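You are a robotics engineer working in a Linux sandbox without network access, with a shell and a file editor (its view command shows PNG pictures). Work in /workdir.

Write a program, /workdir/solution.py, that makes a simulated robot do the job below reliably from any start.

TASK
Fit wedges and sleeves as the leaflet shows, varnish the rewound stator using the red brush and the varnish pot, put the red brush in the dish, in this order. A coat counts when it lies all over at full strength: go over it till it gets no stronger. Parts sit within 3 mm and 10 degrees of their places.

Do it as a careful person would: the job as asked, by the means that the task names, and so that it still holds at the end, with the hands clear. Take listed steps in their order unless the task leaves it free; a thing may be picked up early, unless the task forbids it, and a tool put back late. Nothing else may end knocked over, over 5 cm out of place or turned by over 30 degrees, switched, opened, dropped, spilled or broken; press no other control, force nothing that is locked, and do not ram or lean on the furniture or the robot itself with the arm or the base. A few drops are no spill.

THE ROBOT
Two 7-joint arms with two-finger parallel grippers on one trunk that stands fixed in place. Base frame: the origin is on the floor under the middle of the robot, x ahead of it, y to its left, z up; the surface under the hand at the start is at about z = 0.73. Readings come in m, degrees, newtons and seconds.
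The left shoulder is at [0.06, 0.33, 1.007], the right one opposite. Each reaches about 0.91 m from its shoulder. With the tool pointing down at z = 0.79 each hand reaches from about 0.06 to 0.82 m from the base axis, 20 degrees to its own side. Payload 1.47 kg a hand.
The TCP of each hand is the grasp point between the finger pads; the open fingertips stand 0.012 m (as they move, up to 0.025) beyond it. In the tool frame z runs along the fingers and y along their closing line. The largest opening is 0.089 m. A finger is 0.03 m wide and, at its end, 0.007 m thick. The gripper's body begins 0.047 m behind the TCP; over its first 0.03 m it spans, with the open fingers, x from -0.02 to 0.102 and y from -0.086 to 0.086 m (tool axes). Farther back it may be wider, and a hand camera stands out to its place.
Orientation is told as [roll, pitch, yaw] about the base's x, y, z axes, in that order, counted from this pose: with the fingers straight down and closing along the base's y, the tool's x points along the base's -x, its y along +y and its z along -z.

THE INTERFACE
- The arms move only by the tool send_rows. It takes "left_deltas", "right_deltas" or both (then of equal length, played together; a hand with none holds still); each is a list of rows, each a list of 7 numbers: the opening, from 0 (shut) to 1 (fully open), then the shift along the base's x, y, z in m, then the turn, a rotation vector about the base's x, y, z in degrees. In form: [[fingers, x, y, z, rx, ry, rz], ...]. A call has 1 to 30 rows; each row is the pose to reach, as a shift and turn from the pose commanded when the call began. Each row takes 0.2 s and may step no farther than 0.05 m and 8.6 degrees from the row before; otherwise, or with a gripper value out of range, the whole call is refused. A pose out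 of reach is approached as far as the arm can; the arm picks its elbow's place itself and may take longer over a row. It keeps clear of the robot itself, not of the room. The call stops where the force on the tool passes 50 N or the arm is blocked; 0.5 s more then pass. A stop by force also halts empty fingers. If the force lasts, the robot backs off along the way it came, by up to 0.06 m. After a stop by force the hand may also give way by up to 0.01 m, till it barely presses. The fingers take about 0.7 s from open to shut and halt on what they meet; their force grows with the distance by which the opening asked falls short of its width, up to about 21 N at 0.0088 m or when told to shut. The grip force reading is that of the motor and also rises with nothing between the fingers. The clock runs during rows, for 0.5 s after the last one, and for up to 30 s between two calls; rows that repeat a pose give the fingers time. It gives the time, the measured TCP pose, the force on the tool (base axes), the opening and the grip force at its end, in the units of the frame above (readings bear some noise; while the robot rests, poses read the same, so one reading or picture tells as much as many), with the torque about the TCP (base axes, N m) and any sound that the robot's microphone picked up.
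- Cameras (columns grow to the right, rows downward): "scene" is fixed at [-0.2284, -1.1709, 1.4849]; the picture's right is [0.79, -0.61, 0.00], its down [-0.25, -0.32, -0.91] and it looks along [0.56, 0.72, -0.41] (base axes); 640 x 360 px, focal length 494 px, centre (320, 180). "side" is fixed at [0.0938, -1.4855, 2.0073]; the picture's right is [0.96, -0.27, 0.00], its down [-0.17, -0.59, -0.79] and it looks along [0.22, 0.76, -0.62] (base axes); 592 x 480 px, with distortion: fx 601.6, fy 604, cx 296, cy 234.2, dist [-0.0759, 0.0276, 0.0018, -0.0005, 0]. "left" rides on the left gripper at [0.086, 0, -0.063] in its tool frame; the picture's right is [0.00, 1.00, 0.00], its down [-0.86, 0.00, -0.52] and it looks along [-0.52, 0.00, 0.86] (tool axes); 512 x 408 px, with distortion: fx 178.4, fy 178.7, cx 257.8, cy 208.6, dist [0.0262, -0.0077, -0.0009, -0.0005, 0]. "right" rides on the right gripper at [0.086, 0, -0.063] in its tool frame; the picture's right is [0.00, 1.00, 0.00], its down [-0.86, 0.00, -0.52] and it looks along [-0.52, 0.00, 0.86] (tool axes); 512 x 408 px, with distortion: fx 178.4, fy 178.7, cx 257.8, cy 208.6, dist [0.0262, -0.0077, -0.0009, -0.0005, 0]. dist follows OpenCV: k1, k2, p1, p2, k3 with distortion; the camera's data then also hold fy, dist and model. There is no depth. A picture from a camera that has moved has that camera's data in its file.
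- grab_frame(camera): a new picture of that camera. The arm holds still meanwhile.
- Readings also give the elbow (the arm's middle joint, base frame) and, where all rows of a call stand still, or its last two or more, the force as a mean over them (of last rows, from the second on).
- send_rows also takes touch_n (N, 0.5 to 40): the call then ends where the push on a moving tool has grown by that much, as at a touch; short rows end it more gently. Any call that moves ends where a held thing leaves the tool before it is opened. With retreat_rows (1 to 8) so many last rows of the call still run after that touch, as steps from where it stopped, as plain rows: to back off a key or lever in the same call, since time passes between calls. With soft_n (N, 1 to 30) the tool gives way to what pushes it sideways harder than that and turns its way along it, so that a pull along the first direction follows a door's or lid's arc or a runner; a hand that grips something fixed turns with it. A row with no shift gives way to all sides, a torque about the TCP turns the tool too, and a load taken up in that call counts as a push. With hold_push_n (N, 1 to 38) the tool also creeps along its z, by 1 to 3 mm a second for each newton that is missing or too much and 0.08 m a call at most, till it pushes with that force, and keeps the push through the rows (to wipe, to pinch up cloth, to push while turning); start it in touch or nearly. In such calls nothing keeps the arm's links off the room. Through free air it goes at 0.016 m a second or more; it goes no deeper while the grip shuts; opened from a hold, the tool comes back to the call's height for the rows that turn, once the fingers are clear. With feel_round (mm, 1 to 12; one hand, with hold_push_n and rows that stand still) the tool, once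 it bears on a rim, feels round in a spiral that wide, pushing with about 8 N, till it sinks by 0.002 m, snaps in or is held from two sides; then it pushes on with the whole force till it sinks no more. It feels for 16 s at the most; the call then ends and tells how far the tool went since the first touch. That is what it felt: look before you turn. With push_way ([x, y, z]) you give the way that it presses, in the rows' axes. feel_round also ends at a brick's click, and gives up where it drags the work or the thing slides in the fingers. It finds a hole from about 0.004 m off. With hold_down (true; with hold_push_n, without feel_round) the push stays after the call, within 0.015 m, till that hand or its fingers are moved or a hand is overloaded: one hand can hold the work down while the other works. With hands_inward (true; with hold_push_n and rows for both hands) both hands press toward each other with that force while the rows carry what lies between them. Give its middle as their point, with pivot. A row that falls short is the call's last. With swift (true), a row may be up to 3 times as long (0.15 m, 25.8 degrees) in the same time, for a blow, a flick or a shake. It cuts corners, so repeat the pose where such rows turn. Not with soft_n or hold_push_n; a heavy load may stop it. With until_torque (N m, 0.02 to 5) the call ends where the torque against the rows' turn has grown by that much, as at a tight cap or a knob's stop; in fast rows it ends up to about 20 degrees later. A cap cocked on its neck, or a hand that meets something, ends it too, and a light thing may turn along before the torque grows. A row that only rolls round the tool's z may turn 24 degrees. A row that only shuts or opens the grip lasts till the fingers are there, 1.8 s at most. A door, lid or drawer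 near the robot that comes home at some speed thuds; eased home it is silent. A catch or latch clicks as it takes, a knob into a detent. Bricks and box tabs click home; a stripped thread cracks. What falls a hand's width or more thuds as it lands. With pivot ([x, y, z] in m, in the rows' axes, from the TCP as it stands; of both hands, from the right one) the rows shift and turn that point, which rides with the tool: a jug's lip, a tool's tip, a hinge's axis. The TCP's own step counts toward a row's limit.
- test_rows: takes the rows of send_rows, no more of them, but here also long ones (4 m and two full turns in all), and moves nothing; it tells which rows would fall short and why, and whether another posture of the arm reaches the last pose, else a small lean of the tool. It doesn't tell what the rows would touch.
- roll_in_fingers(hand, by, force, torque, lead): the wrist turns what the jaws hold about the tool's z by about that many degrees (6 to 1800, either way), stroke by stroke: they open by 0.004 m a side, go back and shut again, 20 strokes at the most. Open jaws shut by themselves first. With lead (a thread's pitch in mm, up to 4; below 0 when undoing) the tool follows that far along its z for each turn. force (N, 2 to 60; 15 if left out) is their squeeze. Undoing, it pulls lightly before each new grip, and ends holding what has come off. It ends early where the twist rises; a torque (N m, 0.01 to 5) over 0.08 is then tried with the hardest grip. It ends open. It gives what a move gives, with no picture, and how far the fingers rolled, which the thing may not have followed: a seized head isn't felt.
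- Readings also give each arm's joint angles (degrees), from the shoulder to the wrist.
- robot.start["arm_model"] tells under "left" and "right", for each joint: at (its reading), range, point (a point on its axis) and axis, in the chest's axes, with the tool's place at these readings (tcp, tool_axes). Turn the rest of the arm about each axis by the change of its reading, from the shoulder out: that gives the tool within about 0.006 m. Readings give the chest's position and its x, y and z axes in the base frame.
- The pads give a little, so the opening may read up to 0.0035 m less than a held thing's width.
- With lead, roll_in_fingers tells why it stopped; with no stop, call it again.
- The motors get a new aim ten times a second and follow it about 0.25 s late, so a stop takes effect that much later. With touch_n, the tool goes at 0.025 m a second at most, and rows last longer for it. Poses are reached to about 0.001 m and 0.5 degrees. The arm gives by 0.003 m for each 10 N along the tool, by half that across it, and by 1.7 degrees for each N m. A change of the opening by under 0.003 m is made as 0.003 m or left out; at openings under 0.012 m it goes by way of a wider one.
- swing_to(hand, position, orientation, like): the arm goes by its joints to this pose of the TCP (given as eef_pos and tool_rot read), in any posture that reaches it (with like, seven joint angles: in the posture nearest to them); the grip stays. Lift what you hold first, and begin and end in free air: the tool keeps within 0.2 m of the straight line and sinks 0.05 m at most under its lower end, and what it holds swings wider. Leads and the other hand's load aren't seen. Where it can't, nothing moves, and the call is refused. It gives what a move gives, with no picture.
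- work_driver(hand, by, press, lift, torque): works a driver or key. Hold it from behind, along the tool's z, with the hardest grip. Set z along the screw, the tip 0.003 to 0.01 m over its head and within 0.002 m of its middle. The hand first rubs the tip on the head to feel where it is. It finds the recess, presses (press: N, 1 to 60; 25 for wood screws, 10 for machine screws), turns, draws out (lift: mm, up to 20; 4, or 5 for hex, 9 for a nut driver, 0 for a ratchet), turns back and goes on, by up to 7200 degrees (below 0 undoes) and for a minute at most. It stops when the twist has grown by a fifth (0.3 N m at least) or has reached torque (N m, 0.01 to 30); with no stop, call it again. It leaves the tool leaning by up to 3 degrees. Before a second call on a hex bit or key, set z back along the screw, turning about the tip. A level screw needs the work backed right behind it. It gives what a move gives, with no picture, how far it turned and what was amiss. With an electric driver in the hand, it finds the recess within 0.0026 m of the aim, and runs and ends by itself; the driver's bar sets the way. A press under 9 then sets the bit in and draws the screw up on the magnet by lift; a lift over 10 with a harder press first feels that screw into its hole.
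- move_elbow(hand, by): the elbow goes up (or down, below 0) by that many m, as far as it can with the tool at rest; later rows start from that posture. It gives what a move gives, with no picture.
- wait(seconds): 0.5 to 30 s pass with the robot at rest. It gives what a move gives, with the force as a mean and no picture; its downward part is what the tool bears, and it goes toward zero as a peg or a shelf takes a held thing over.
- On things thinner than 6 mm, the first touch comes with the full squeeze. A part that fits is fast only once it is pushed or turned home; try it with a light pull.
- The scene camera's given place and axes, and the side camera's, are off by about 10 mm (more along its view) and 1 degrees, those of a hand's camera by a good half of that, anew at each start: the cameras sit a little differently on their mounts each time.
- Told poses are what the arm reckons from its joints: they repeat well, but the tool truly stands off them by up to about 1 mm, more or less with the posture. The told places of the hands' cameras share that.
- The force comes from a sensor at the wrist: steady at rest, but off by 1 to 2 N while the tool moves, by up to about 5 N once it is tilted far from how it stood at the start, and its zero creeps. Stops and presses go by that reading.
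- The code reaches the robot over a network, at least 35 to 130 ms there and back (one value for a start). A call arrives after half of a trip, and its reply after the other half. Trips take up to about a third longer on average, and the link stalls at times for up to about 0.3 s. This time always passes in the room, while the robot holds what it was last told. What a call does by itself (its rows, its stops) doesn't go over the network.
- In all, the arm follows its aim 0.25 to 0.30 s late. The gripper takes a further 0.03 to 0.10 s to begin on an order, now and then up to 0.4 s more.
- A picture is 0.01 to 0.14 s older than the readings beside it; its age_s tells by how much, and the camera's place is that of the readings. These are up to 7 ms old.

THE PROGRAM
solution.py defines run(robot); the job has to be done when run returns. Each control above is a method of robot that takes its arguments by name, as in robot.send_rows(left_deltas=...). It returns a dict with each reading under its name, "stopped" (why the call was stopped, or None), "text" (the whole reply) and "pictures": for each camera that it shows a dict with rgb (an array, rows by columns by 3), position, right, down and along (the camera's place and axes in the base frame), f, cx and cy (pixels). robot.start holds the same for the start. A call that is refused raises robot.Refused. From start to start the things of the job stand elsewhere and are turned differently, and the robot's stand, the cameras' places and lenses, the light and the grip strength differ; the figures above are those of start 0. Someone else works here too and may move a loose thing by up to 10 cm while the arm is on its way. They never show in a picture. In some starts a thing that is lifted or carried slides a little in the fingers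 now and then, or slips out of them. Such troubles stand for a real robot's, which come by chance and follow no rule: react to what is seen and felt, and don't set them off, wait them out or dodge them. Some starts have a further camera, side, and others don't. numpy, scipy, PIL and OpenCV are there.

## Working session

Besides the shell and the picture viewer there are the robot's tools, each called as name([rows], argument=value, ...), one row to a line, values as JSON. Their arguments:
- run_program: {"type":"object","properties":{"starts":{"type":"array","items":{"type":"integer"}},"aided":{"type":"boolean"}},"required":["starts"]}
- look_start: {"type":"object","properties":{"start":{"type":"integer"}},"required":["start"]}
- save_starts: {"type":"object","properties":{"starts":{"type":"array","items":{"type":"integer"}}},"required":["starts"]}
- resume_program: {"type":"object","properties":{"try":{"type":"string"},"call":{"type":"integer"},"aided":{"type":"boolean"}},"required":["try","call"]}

Start 0 reads:
time_s: 0.0
left_eef_pos: [0.2906, 0.1345, 1.2708]
left_tool_rot: [0.0, 0.0, 0.0]
left_force: [0.0, 0.0, 0.0]
left_ft_torque: [0.0, 0.0, 0.0]
left_finger_gap: 0.0887
left_grip_force: 0.0
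left_joint angles: [46.9, -19.8, -4.2, 84.3, -1.6, 115.4, -137.8]
left_elbow: [0.028, 0.3689, 1.3001]
right_eef_pos: [0.3021, -0.1056, 1.2526]
right_tool_rot: [0.0, 0.1, 0.3]
right_force: [0.0, 0.0, 0.0]
right_ft_torque: [0.0, 0.0, 0.0]
right_finger_gap: 0.0887
right_grip_force: 0.0
right_joint angles: [41.2, -17.2, 1.1, 85.8, 0.4, 111.5, -137.9]
right_elbow: [0.0321, -0.3529, 1.302]
chest position: [0.0002, -0.0001, 1.007]
chest axes: [[1.0, 0.0004, 0.0], [-0.0004, 1.0, 0.0], [0.0, 0.0, 1.0]]
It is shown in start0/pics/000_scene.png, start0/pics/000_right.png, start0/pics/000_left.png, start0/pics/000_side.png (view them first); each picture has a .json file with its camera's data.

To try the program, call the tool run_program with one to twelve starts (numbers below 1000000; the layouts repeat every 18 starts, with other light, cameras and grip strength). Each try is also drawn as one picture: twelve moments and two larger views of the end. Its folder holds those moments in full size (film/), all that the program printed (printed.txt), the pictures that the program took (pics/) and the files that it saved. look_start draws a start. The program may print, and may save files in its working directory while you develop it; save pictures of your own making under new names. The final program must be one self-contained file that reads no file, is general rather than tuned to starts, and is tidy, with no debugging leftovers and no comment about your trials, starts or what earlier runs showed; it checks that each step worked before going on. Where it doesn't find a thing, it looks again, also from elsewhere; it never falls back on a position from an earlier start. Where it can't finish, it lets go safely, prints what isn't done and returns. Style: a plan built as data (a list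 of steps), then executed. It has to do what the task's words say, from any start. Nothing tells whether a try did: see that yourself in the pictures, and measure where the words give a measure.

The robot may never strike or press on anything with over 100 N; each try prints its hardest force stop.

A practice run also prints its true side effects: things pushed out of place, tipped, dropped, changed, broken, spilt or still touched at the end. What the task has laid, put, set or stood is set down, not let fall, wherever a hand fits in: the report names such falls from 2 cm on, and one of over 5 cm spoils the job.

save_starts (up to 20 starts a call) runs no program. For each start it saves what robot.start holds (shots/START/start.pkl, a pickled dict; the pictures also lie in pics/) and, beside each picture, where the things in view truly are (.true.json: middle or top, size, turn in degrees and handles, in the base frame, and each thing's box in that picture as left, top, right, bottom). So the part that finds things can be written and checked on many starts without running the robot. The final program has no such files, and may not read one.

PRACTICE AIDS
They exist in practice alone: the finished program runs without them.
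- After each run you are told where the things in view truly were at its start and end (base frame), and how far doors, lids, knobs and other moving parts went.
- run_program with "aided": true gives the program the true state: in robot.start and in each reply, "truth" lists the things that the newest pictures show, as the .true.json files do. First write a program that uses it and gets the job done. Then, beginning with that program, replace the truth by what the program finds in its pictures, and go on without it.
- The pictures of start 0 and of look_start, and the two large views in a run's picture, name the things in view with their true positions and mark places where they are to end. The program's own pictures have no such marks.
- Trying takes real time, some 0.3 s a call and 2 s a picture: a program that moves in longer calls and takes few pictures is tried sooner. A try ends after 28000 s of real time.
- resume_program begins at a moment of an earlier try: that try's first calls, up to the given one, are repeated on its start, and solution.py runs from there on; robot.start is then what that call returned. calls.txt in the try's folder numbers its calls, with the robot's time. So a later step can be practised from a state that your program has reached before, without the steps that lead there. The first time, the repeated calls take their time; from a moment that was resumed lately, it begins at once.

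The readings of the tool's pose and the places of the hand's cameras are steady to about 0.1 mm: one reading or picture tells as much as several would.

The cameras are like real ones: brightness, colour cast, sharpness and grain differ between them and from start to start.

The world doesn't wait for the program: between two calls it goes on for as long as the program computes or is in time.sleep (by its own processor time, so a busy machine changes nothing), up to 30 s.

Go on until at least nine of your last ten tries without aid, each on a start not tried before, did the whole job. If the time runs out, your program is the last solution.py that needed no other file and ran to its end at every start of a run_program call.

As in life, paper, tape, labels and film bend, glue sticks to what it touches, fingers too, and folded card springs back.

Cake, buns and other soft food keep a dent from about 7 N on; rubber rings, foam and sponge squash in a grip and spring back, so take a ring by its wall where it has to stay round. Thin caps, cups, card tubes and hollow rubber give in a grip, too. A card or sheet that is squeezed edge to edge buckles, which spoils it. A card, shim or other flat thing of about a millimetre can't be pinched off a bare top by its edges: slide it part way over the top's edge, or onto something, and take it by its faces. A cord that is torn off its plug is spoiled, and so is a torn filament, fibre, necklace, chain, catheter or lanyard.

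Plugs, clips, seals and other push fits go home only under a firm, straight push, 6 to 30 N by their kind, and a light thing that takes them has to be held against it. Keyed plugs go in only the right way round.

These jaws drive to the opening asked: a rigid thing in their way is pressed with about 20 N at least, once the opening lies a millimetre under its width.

```bash
cd /workdir; ls -laR . | head -50; cat start0/pics/*.json; nproc; free -g; python3 -V; pip list 2>/dev/null
```

```text
.:
total 16
drwxr-xr-x  4 agent agent 4096 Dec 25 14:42 .
drwxr-xr-x 22 root  root  4096 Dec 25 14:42 ..
drwxr-xr-x  2 agent agent 4096 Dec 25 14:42 pics
drwxr-xr-x  3 agent agent 4096 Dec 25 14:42 start0

./pics:
total 8
drwxr-xr-x 2 agent agent 4096 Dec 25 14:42 .
drwxr-xr-x 4 agent agent 4096 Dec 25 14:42 ..

./start0:
total 12
drwxr-xr-x 3 agent agent 4096 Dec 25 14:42 .
drwxr-xr-x 4 agent agent 4096 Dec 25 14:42 ..
drwxr-xr-x 2 agent agent 4096 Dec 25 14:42 pics

./start0/pics:
total 1224
drwxr-xr-x 2 agent agent   4096 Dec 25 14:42 .
drwxr-xr-x 3 agent agent   4096 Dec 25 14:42 ..
-rw-r--r-- 1 agent agent    274 Jan  1  1970 000_left.json
-rw-r--r-- 1 agent agent 235486 Jan  1  1970 000_left.png
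-rw-r--r-- 1 agent agent    272 Jan  1  1970 000_right.json
-rw-r--r-- 1 agent agent 268983 Jan  1  1970 000_right.png
-rw-r--r-- 1 agent agent    197 Jan  1  1970 000_scene.json
-rw-r--r-- 1 agent agent 281095 Jan  1  1970 000_scene.png
-rw-r--r-- 1 agent agent    275 Jan  1  1970 000_side.json
-rw-r--r-- 1 agent agent 435680 Jan  1  1970 000_side.png
{"position": [0.2053, 0.1339, 1.3345], "right": [-0.002, 1.0, 0.0005], "down": [0.8557, 0.0015, 0.5175], "along": [0.5175, 0.0014, -0.8557], "f": 178.4, "cx": 257.8, "cy": 208.6, "fy": 178.7, "dist": [0.0262, -0.0077, -0.0009, -0.0005, 0], "model": "radial", "age_s": 0.031}{"position": [0.2162, -0.1051, 1.3164], "right": [-0.0074, 1.0, -0.0], "down": [0.8566, 0.0063, 0.516], "along": [0.516, 0.0037, -0.8566], "f": 178.4, "cx": 257.8, "cy": 208.6, "fy": 178.7, "dist": [0.0262, -0.0077, -0.0009, -0.0005, 0], "model": "radial", "age_s": 0.037}{"position": [-0.2284, -1.1709, 1.4849], "right": [0.7899, -0.6132, 0.0], "down": [-0.2522, -0.3249, -0.9115], "along": [0.559, 0.72, -0.4113], "f": 494.5, "cx": 320.0, "cy": 180.0, "age_s": 0.075}{"position": [0.0938, -1.4855, 2.0073], "right": [0.9619, -0.2735, 0.0], "down": [-0.1687, -0.5934, -0.787], "along": [0.2152, 0.757, -0.617], "f": 601.6, "cx": 296.0, "cy": 234.2, "fy": 604.0, "dist": [-0.0759, 0.0276, 0.0018, -0.0005, 0], "model": "radial", "age_s": 0.098}2
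               total        used        free      shared  buff/cache   available
Mem:               3           0           3           0           0           3
Swap:              0           0           0
Python 3.13.15
```

View /workdir/start0/pics/000_scene.png

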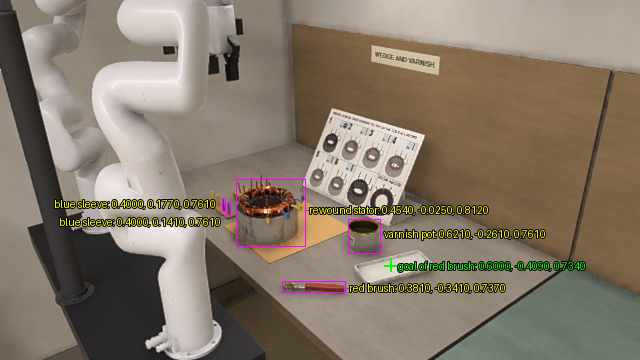

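View /workdir/start0/pics/000_right.png

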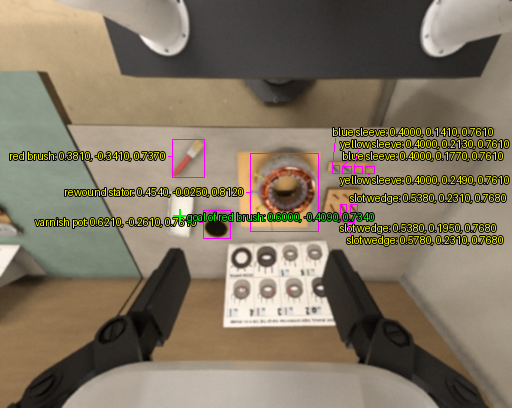

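View /workdir/start0/pics/000_left.png

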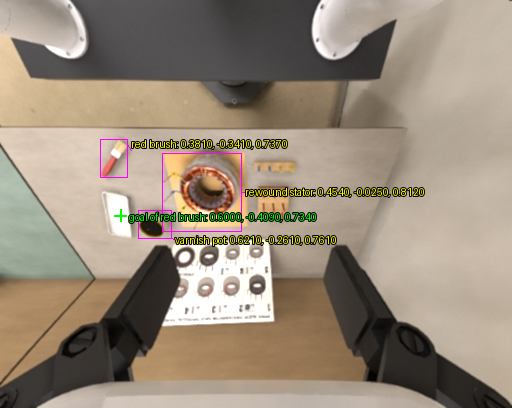

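View /workdir/start0/pics/000_side.png

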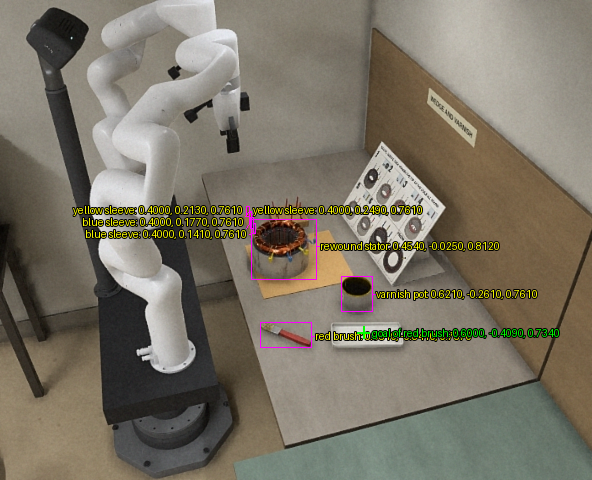

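save_starts(starts=[0,1,2,3,4,5,6,7,8,9,10,11,12,13,14,15,16,17])

```text
shots/0: start.pkl, pics/000_scene.true.json, pics/000_right.true.json, pics/000_left.true.json, pics/000_side.true.json
shots/1: start.pkl, pics/000_scene.true.json, pics/000_right.true.json, pics/000_left.true.json, pics/000_side.true.json
shots/2: start.pkl, pics/000_scene.true.json, pics/000_right.true.json, pics/000_left.true.json, pics/000_side.true.json
shots/3: start.pkl, pics/000_scene.true.json, pics/000_right.true.json, pics/000_left.true.json, pics/000_side.true.json
shots/4: start.pkl, pics/000_scene.true.json, pics/000_right.true.json, pics/000_left.true.json, pics/000_side.true.json
shots/5: start.pkl, pics/000_scene.true.json, pics/000_right.true.json, pics/000_left.true.json, pics/000_side.true.json
shots/6: start.pkl, pics/000_scene.true.json, pics/000_right.true.json, pics/000_left.true.json, pics/000_side.true.json
shots/7: start.pkl, pics/000_scene.true.json, pics/000_right.true.json, pics/000_left.true.json, pics/000_side.true.json
shots/8: start.pkl, pics/000_scene.true.json, pics/000_right.true.json, pics/000_left.true.json, pics/000_side.true.json
shots/9: start.pkl, pics/000_scene.true.json, pics/000_right.true.json, pics/000_left.true.json, pics/000_side.true.json
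shots/10: start.pkl, pics/000_scene.true.json, pics/000_right.true.json, pics/000_left.true.json, pics/000_side.true.json
shots/11: start.pkl, pics/000_scene.true.json, pics/000_right.true.json, pics/000_left.true.json, pics/000_side.true.json
shots/12: start.pkl, pics/000_scene.true.json, pics/000_right.true.json, pics/000_left.true.json, pics/000_side.true.json
shots/13: start.pkl, pics/000_scene.true.json, pics/000_right.true.json, pics/000_left.true.json, pics/000_side.true.json
shots/14: start.pkl, pics/000_scene.true.json, pics/000_right.true.json, pics/000_left.true.json, pics/000_side.true.json
shots/15: start.pkl, pics/000_scene.true.json, pics/000_right.true.json, pics/000_left.true.json, pics/000_side.true.json
shots/16: start.pkl, pics/000_scene.true.json, pics/000_right.true.json, pics/000_left.true.json, pics/000_side.true.json
shots/17: start.pkl, pics/000_scene.true.json, pics/000_right.true.json, pics/000_left.true.json, pics/000_side.true.json
```

```bash
cd /workdir; ls -R shots/0; cat shots/0/pics/000_right.true.json; echo; cat shots/0/pics/000_scene.true.json; echo; python3 -c "
import pickle
d=pickle.load(open('shots/0/start.pkl','rb'))
for k,v in d.items():
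    if k=='pictures':
        for c,p in v.items(): print(c,{a:(b if a!='rgb' else b.shape) for a,b in p.items()})
    else: print(k,':',v)
"; python3 -c "import numpy,scipy,cv2,PIL;print(numpy.__version__,scipy.__version__,cv2.__version__,PIL.__version__)"; python3 -c "import matplotlib"
```

```text
shots/0:
pics
start.pkl

shots/0/pics:
000_left.json
000_left.png
000_left.true.json
000_right.json
000_right.png
000_right.true.json
000_scene.json
000_scene.png
000_scene.true.json
000_side.json
000_side.png
000_side.true.json
{"time_s": 0.0, "things": [{"name": "slot wedge", "centre": [0.538, 0.231, 0.768], "size": [0.003, 0.006, 0.064], "yaw": 0.0, "tilt": 6, "foot_top_z": [0.736, 0.8], "box": [350, 204, 357, 213]}, {"name": "slot wedge", "centre": [0.538, 0.195, 0.768], "size": [0.003, 0.006, 0.064], "yaw": 0.0, "tilt": 6, "foot_top_z": [0.736, 0.8], "box": [340, 204, 346, 213]}, {"name": "slot wedge", "centre": [0.578, 0.231, 0.768], "size": [0.003, 0.006, 0.064], "yaw": 0.0, "tilt": 6, "foot_top_z": [0.736, 0.8], "box": [347, 213, 354, 222]}, {"name": "yellow sleeve", "centre": [0.4, 0.249, 0.761], "size": [0.008, 0.008, 0.042], "yaw": -90.0, "tilt": 0, "foot_top_z": [0.74, 0.782], "box": [365, 166, 374, 173]}, {"name": "blue sleeve", "centre": [0.4, 0.177, 0.761], "size": [0.008, 0.008, 0.042], "yaw": -90.0, "tilt": 0, "foot_top_z": [0.74, 0.782], "box": [342, 166, 351, 173]}, {"name": "yellow sleeve", "centre": [0.4, 0.213, 0.761], "size": [0.008, 0.008, 0.042], "yaw": -90.0, "tilt": 0, "foot_top_z": [0.74, 0.782], "box": [354, 166, 362, 173]}, {"name": "blue sleeve", "centre": [0.4, 0.141, 0.761], "size": [0.008, 0.008, 0.042], "yaw": -90.0, "tilt": 0, "foot_top_z": [0.74, 0.782], "box": [332, 165, 339, 173]}, {"name": "red brush", "centre": [0.381, -0.341, 0.737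], "size": [0.156, 0.026, 0.015], "yaw": 135.0, "tilt": 0, "foot_top_z": [0.73, 0.745], "box": [172, 139, 204, 177]}, {"name": "rewound stator", "centre": [0.454, -0.025, 0.812], "size": [0.186, 0.205, 0.158], "yaw": -162.0, "tilt": 0, "foot_top_z": [0.733, 0.891], "box": [250, 153, 318, 231]}, {"name": "varnish pot", "centre": [0.621, -0.261, 0.761], "size": [0.09, 0.09, 0.062], "yaw": -121.0, "tilt": 0, "foot_top_z": [0.73, 0.792], "box": [203, 210, 230, 238]}, {"name": "dish", "top": [0.6, -0.409, 0.734], "size": [0.076, 0.19], "yaw": -106.0}]}
{"time_s": 0.0, "things": [{"name": "slot wedge", "centre": [0.538, 0.231, 0.768], "size": [0.003, 0.006, 0.064], "yaw": 0.0, "tilt": 6, "foot_top_z": [0.736, 0.8]}, {"name": "slot wedge", "centre": [0.538, 0.195, 0.768], "size": [0.003, 0.006, 0.064], "yaw": 0.0, "tilt": 6, "foot_top_z": [0.736, 0.8]}, {"name": "slot wedge", "centre": [0.578, 0.231, 0.768], "size": [0.003, 0.006, 0.064], "yaw": 0.0, "tilt": 6, "foot_top_z": [0.736, 0.8]}, {"name": "yellow sleeve", "centre": [0.4, 0.249, 0.761], "size": [0.008, 0.008, 0.042], "yaw": -90.0, "tilt": 0, "foot_top_z": [0.74, 0.782]}, {"name": "blue sleeve", "centre": [0.4, 0.177, 0.761], "size": [0.008, 0.008, 0.042], "yaw": -90.0, "tilt": 0, "foot_top_z": [0.74, 0.782], "box": [222, 198, 225, 211]}, {"name": "yellow sleeve", "centre": [0.4, 0.213, 0.761], "size": [0.008, 0.008, 0.042], "yaw": -90.0, "tilt": 0, "foot_top_z": [0.74, 0.782]}, {"name": "blue sleeve", "centre": [0.4, 0.141, 0.761], "size": [0.008, 0.008, 0.042], "yaw": -90.0, "tilt": 0, "foot_top_z": [0.74, 0.782], "box": [227, 202, 230, 215]}, {"name": "red brush", "centre": [0.381, -0.341, 0.737], "size": [0.156, 0.026, 0.015], "yaw": 135.0, "tilt": 0, "foot_top_z": [0.73, 0.745], "box": [282, 281, 345, 292]}, {"name":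 "rewound stator", "centre": [0.454, -0.025, 0.812], "size": [0.186, 0.205, 0.158], "yaw": -162.0, "tilt": 0, "foot_top_z": [0.733, 0.891], "box": [236, 179, 305, 246]}, {"name": "varnish pot", "centre": [0.621, -0.261, 0.761], "size": [0.09, 0.09, 0.062], "yaw": -121.0, "tilt": 0, "foot_top_z": [0.73, 0.792], "box": [348, 219, 380, 253]}, {"name": "dish", "top": [0.6, -0.409, 0.734], "size": [0.076, 0.19], "yaw": -106.0}]}
stopped : None
text : time_s: 0.0
left_eef_pos: [0.2906, 0.1345, 1.2708]
left_tool_rot: [0.0, 0.0, 0.0]
left_force: [0.0, 0.0, 0.0]
left_ft_torque: [0.0, 0.0, 0.0]
left_finger_gap: 0.0887
left_grip_force: 0.0
left_joint angles: [46.9, -19.8, -4.2, 84.3, -1.6, 115.4, -137.8]
left_elbow: [0.028, 0.3689, 1.3001]
right_eef_pos: [0.3021, -0.1056, 1.2526]
right_tool_rot: [0.0, 0.1, 0.3]
right_force: [0.0, 0.0, 0.0]
right_ft_torque: [0.0, 0.0, 0.0]
right_finger_gap: 0.0887
right_grip_force: 0.0
right_joint angles: [41.2, -17.2, 1.1, 85.8, 0.4, 111.5, -137.9]
right_elbow: [0.0321, -0.3529, 1.302]
chest position: [0.0002, -0.0001, 1.007]
chest axes: [[1.0, 0.0004, 0.0], [-0.0004, 1.0, 0.0], [0.0, 0.0, 1.0]]
time_s : 0.0
left_eef_pos : [0.2906, 0.1345, 1.2708]
left_tool_rot : [0.0, 0.0, 0.0]
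left_force : [0.0, 0.0, 0.0]
left_ft_torque : [0.0, 0.0, 0.0]
left_finger_gap : 0.0887
left_grip_force : 0.0
left_joint angles : [46.9, -19.8, -4.2, 84.3, -1.6, 115.4, -137.8]
left_elbow : [0.028, 0.3689, 1.3001]
right_eef_pos : [0.3021, -0.1056, 1.2526]
right_tool_rot : [0.0, 0.1, 0.3]
right_force : [0.0, 0.0, 0.0]
right_ft_torque : [0.0, 0.0, 0.0]
right_finger_gap : 0.0887
right_grip_force : 0.0
right_joint angles : [41.2, -17.2, 1.1, 85.8, 0.4, 111.5, -137.9]
right_elbow : [0.0321, -0.3529, 1.302]
chest position : [0.0002, -0.0001, 1.007]
chest axes : [[1.0, 0.0004, 0.0], [-0.0004, 1.0, 0.0], [0.0, 0.0, 1.0]]
scene {'position': array([-0.2284, -1.1709,  1.4849]), 'right': array([ 0.7899, -0.6132,  0.    ]), 'down': array([-0.2522, -0.3249, -0.9115]), 'along': array([ 0.559 ,  0.72  , -0.4113]), 'f': 494.5, 'cx': 320.0, 'cy': 180.0, 'age_s': 0.075, 'rgb': (360, 640, 3)}
right {'position': array([ 0.2162, -0.1051,  1.3164]), 'right': array([-0.0074,  1.    , -0.    ]), 'down': array([0.8566, 0.0063, 0.516 ]), 'along': array([ 0.516 ,  0.0037, -0.8566]), 'f': 178.4, 'cx': 257.8, 'cy': 208.6, 'fy': 178.7, 'dist': array([ 0.0262, -0.0077, -0.0009, -0.0005,  0.    ]), 'model': 'radial', 'age_s': 0.037, 'rgb': (408, 512, 3)}
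left {'position': array([0.2053, 0.1339, 1.3345]), 'right': array([-2.e-03,  1.e+00,  5.e-04]), 'down': array([0.8557, 0.0015, 0.5175]), 'along': array([ 0.5175,  0.0014, -0.8557]), 'f': 178.4, 'cx': 257.8, 'cy': 208.6, 'fy': 178.7, 'dist': array([ 0.0262, -0.0077, -0.0009, -0.0005,  0.    ]), 'model': 'radial', 'age_s': 0.031, 'rgb': (408, 512, 3)}
side {'position': array([ 0.0938, -1.4855,  2.0073]), 'right': array([ 0.9619, -0.2735,  0.    ]), 'down': array([-0.1687, -0.5934, -0.787 ]), 'along': array([ 0.2152,  0.757 , -0.617 ]), 'f': 601.6, 'cx': 296.0, 'cy': 234.2, 'fy': 604.0, 'dist': array([-0.0759,  0.0276,  0.0018, -0.0005,  0.    ]), 'model': 'radial', 'age_s': 0.098, 'rgb': (480, 592, 3)}
arm_model : {'left': {'at': [46.85, -19.8, -4.21, 84.3, -1.59, 115.45, -137.81], 'range': [[-175.0, 175.0], [-116.0, 118.0], [-175.0, 175.0], [-3.0, 181.0], [-175.0, 175.0], [-95.0, 178.0], [-175.0, 175.0]], 'point': [[0.06, 0.33, 0.0], [0.06, 0.33, 0.0], [-0.0079, 0.4024, 0.2757], [0.0286, 0.3691, 0.2934], [0.2344, 0.1853, 0.5105], [0.2344, 0.1853, 0.5105], [0.2908, 0.1342, 0.4135]], 'axis': [[0.0, 0.0, -1.0], [0.7296, 0.6839, 0.0], [0.2317, -0.2472, -0.9409], [0.6804, 0.7324, -0.0249], [-0.6688, 0.6067, -0.4297], [0.6718, 0.7407, 0.0002], [-0.0002, -0.0002, 1.0]], 'slides': [False, False, False, False, False, False, False], 'tcp': [0.2908, 0.1343, 0.2638], 'tool_axes': [[-1.0, 0.0003, -0.0002], [0.0003, 1.0, 0.0002], [0.0002, 0.0002, -1.0]]}, 'right': {'at': [41.16, -17.19, 1.14, 85.8, 0.42, 111.47, -137.87], 'range': [[-175.0, 175.0], [-116.0, 118.0], [-175.0, 175.0], [-3.0, 181.0], [-175.0, 175.0], [-95.0, 178.0], [-175.0, 175.0]], 'point': [[0.06, -0.33, 0.0], [0.06, -0.33, 0.0], [-0.0052, -0.387, 0.2799], [0.0319, -0.3532, 0.2954], [0.2462, -0.1569, 0.4925], [0.2462, -0.1569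, 0.4925], [0.3022, -0.1057, 0.3954]], 'axis': [[0.0, 0.0, 1.0], [-0.6582, 0.7529, 0.0], [-0.2225, -0.1945, 0.9553], [-0.6724, 0.7402, -0.0059], [0.6878, 0.6277, 0.3647], [-0.6744, 0.7384, 0.0009], [-0.0016, -0.0003, -1.0]], 'slides': [False, False, False, False, False, False, False], 'tcp': [0.3019, -0.1057, 0.2456], 'tool_axes': [[-1.0, -0.0048, 0.0016], [-0.0048, 1.0, -0.0003], [-0.0016, -0.0003, -1.0]]}}
2.3.5 1.16.1 4.12.0 12.3.0Traceback (most recent call last):
  File "<string>", line 1, in <module>
    import matplotlib
ModuleNotFoundError: No module named 'matplotlib'
```

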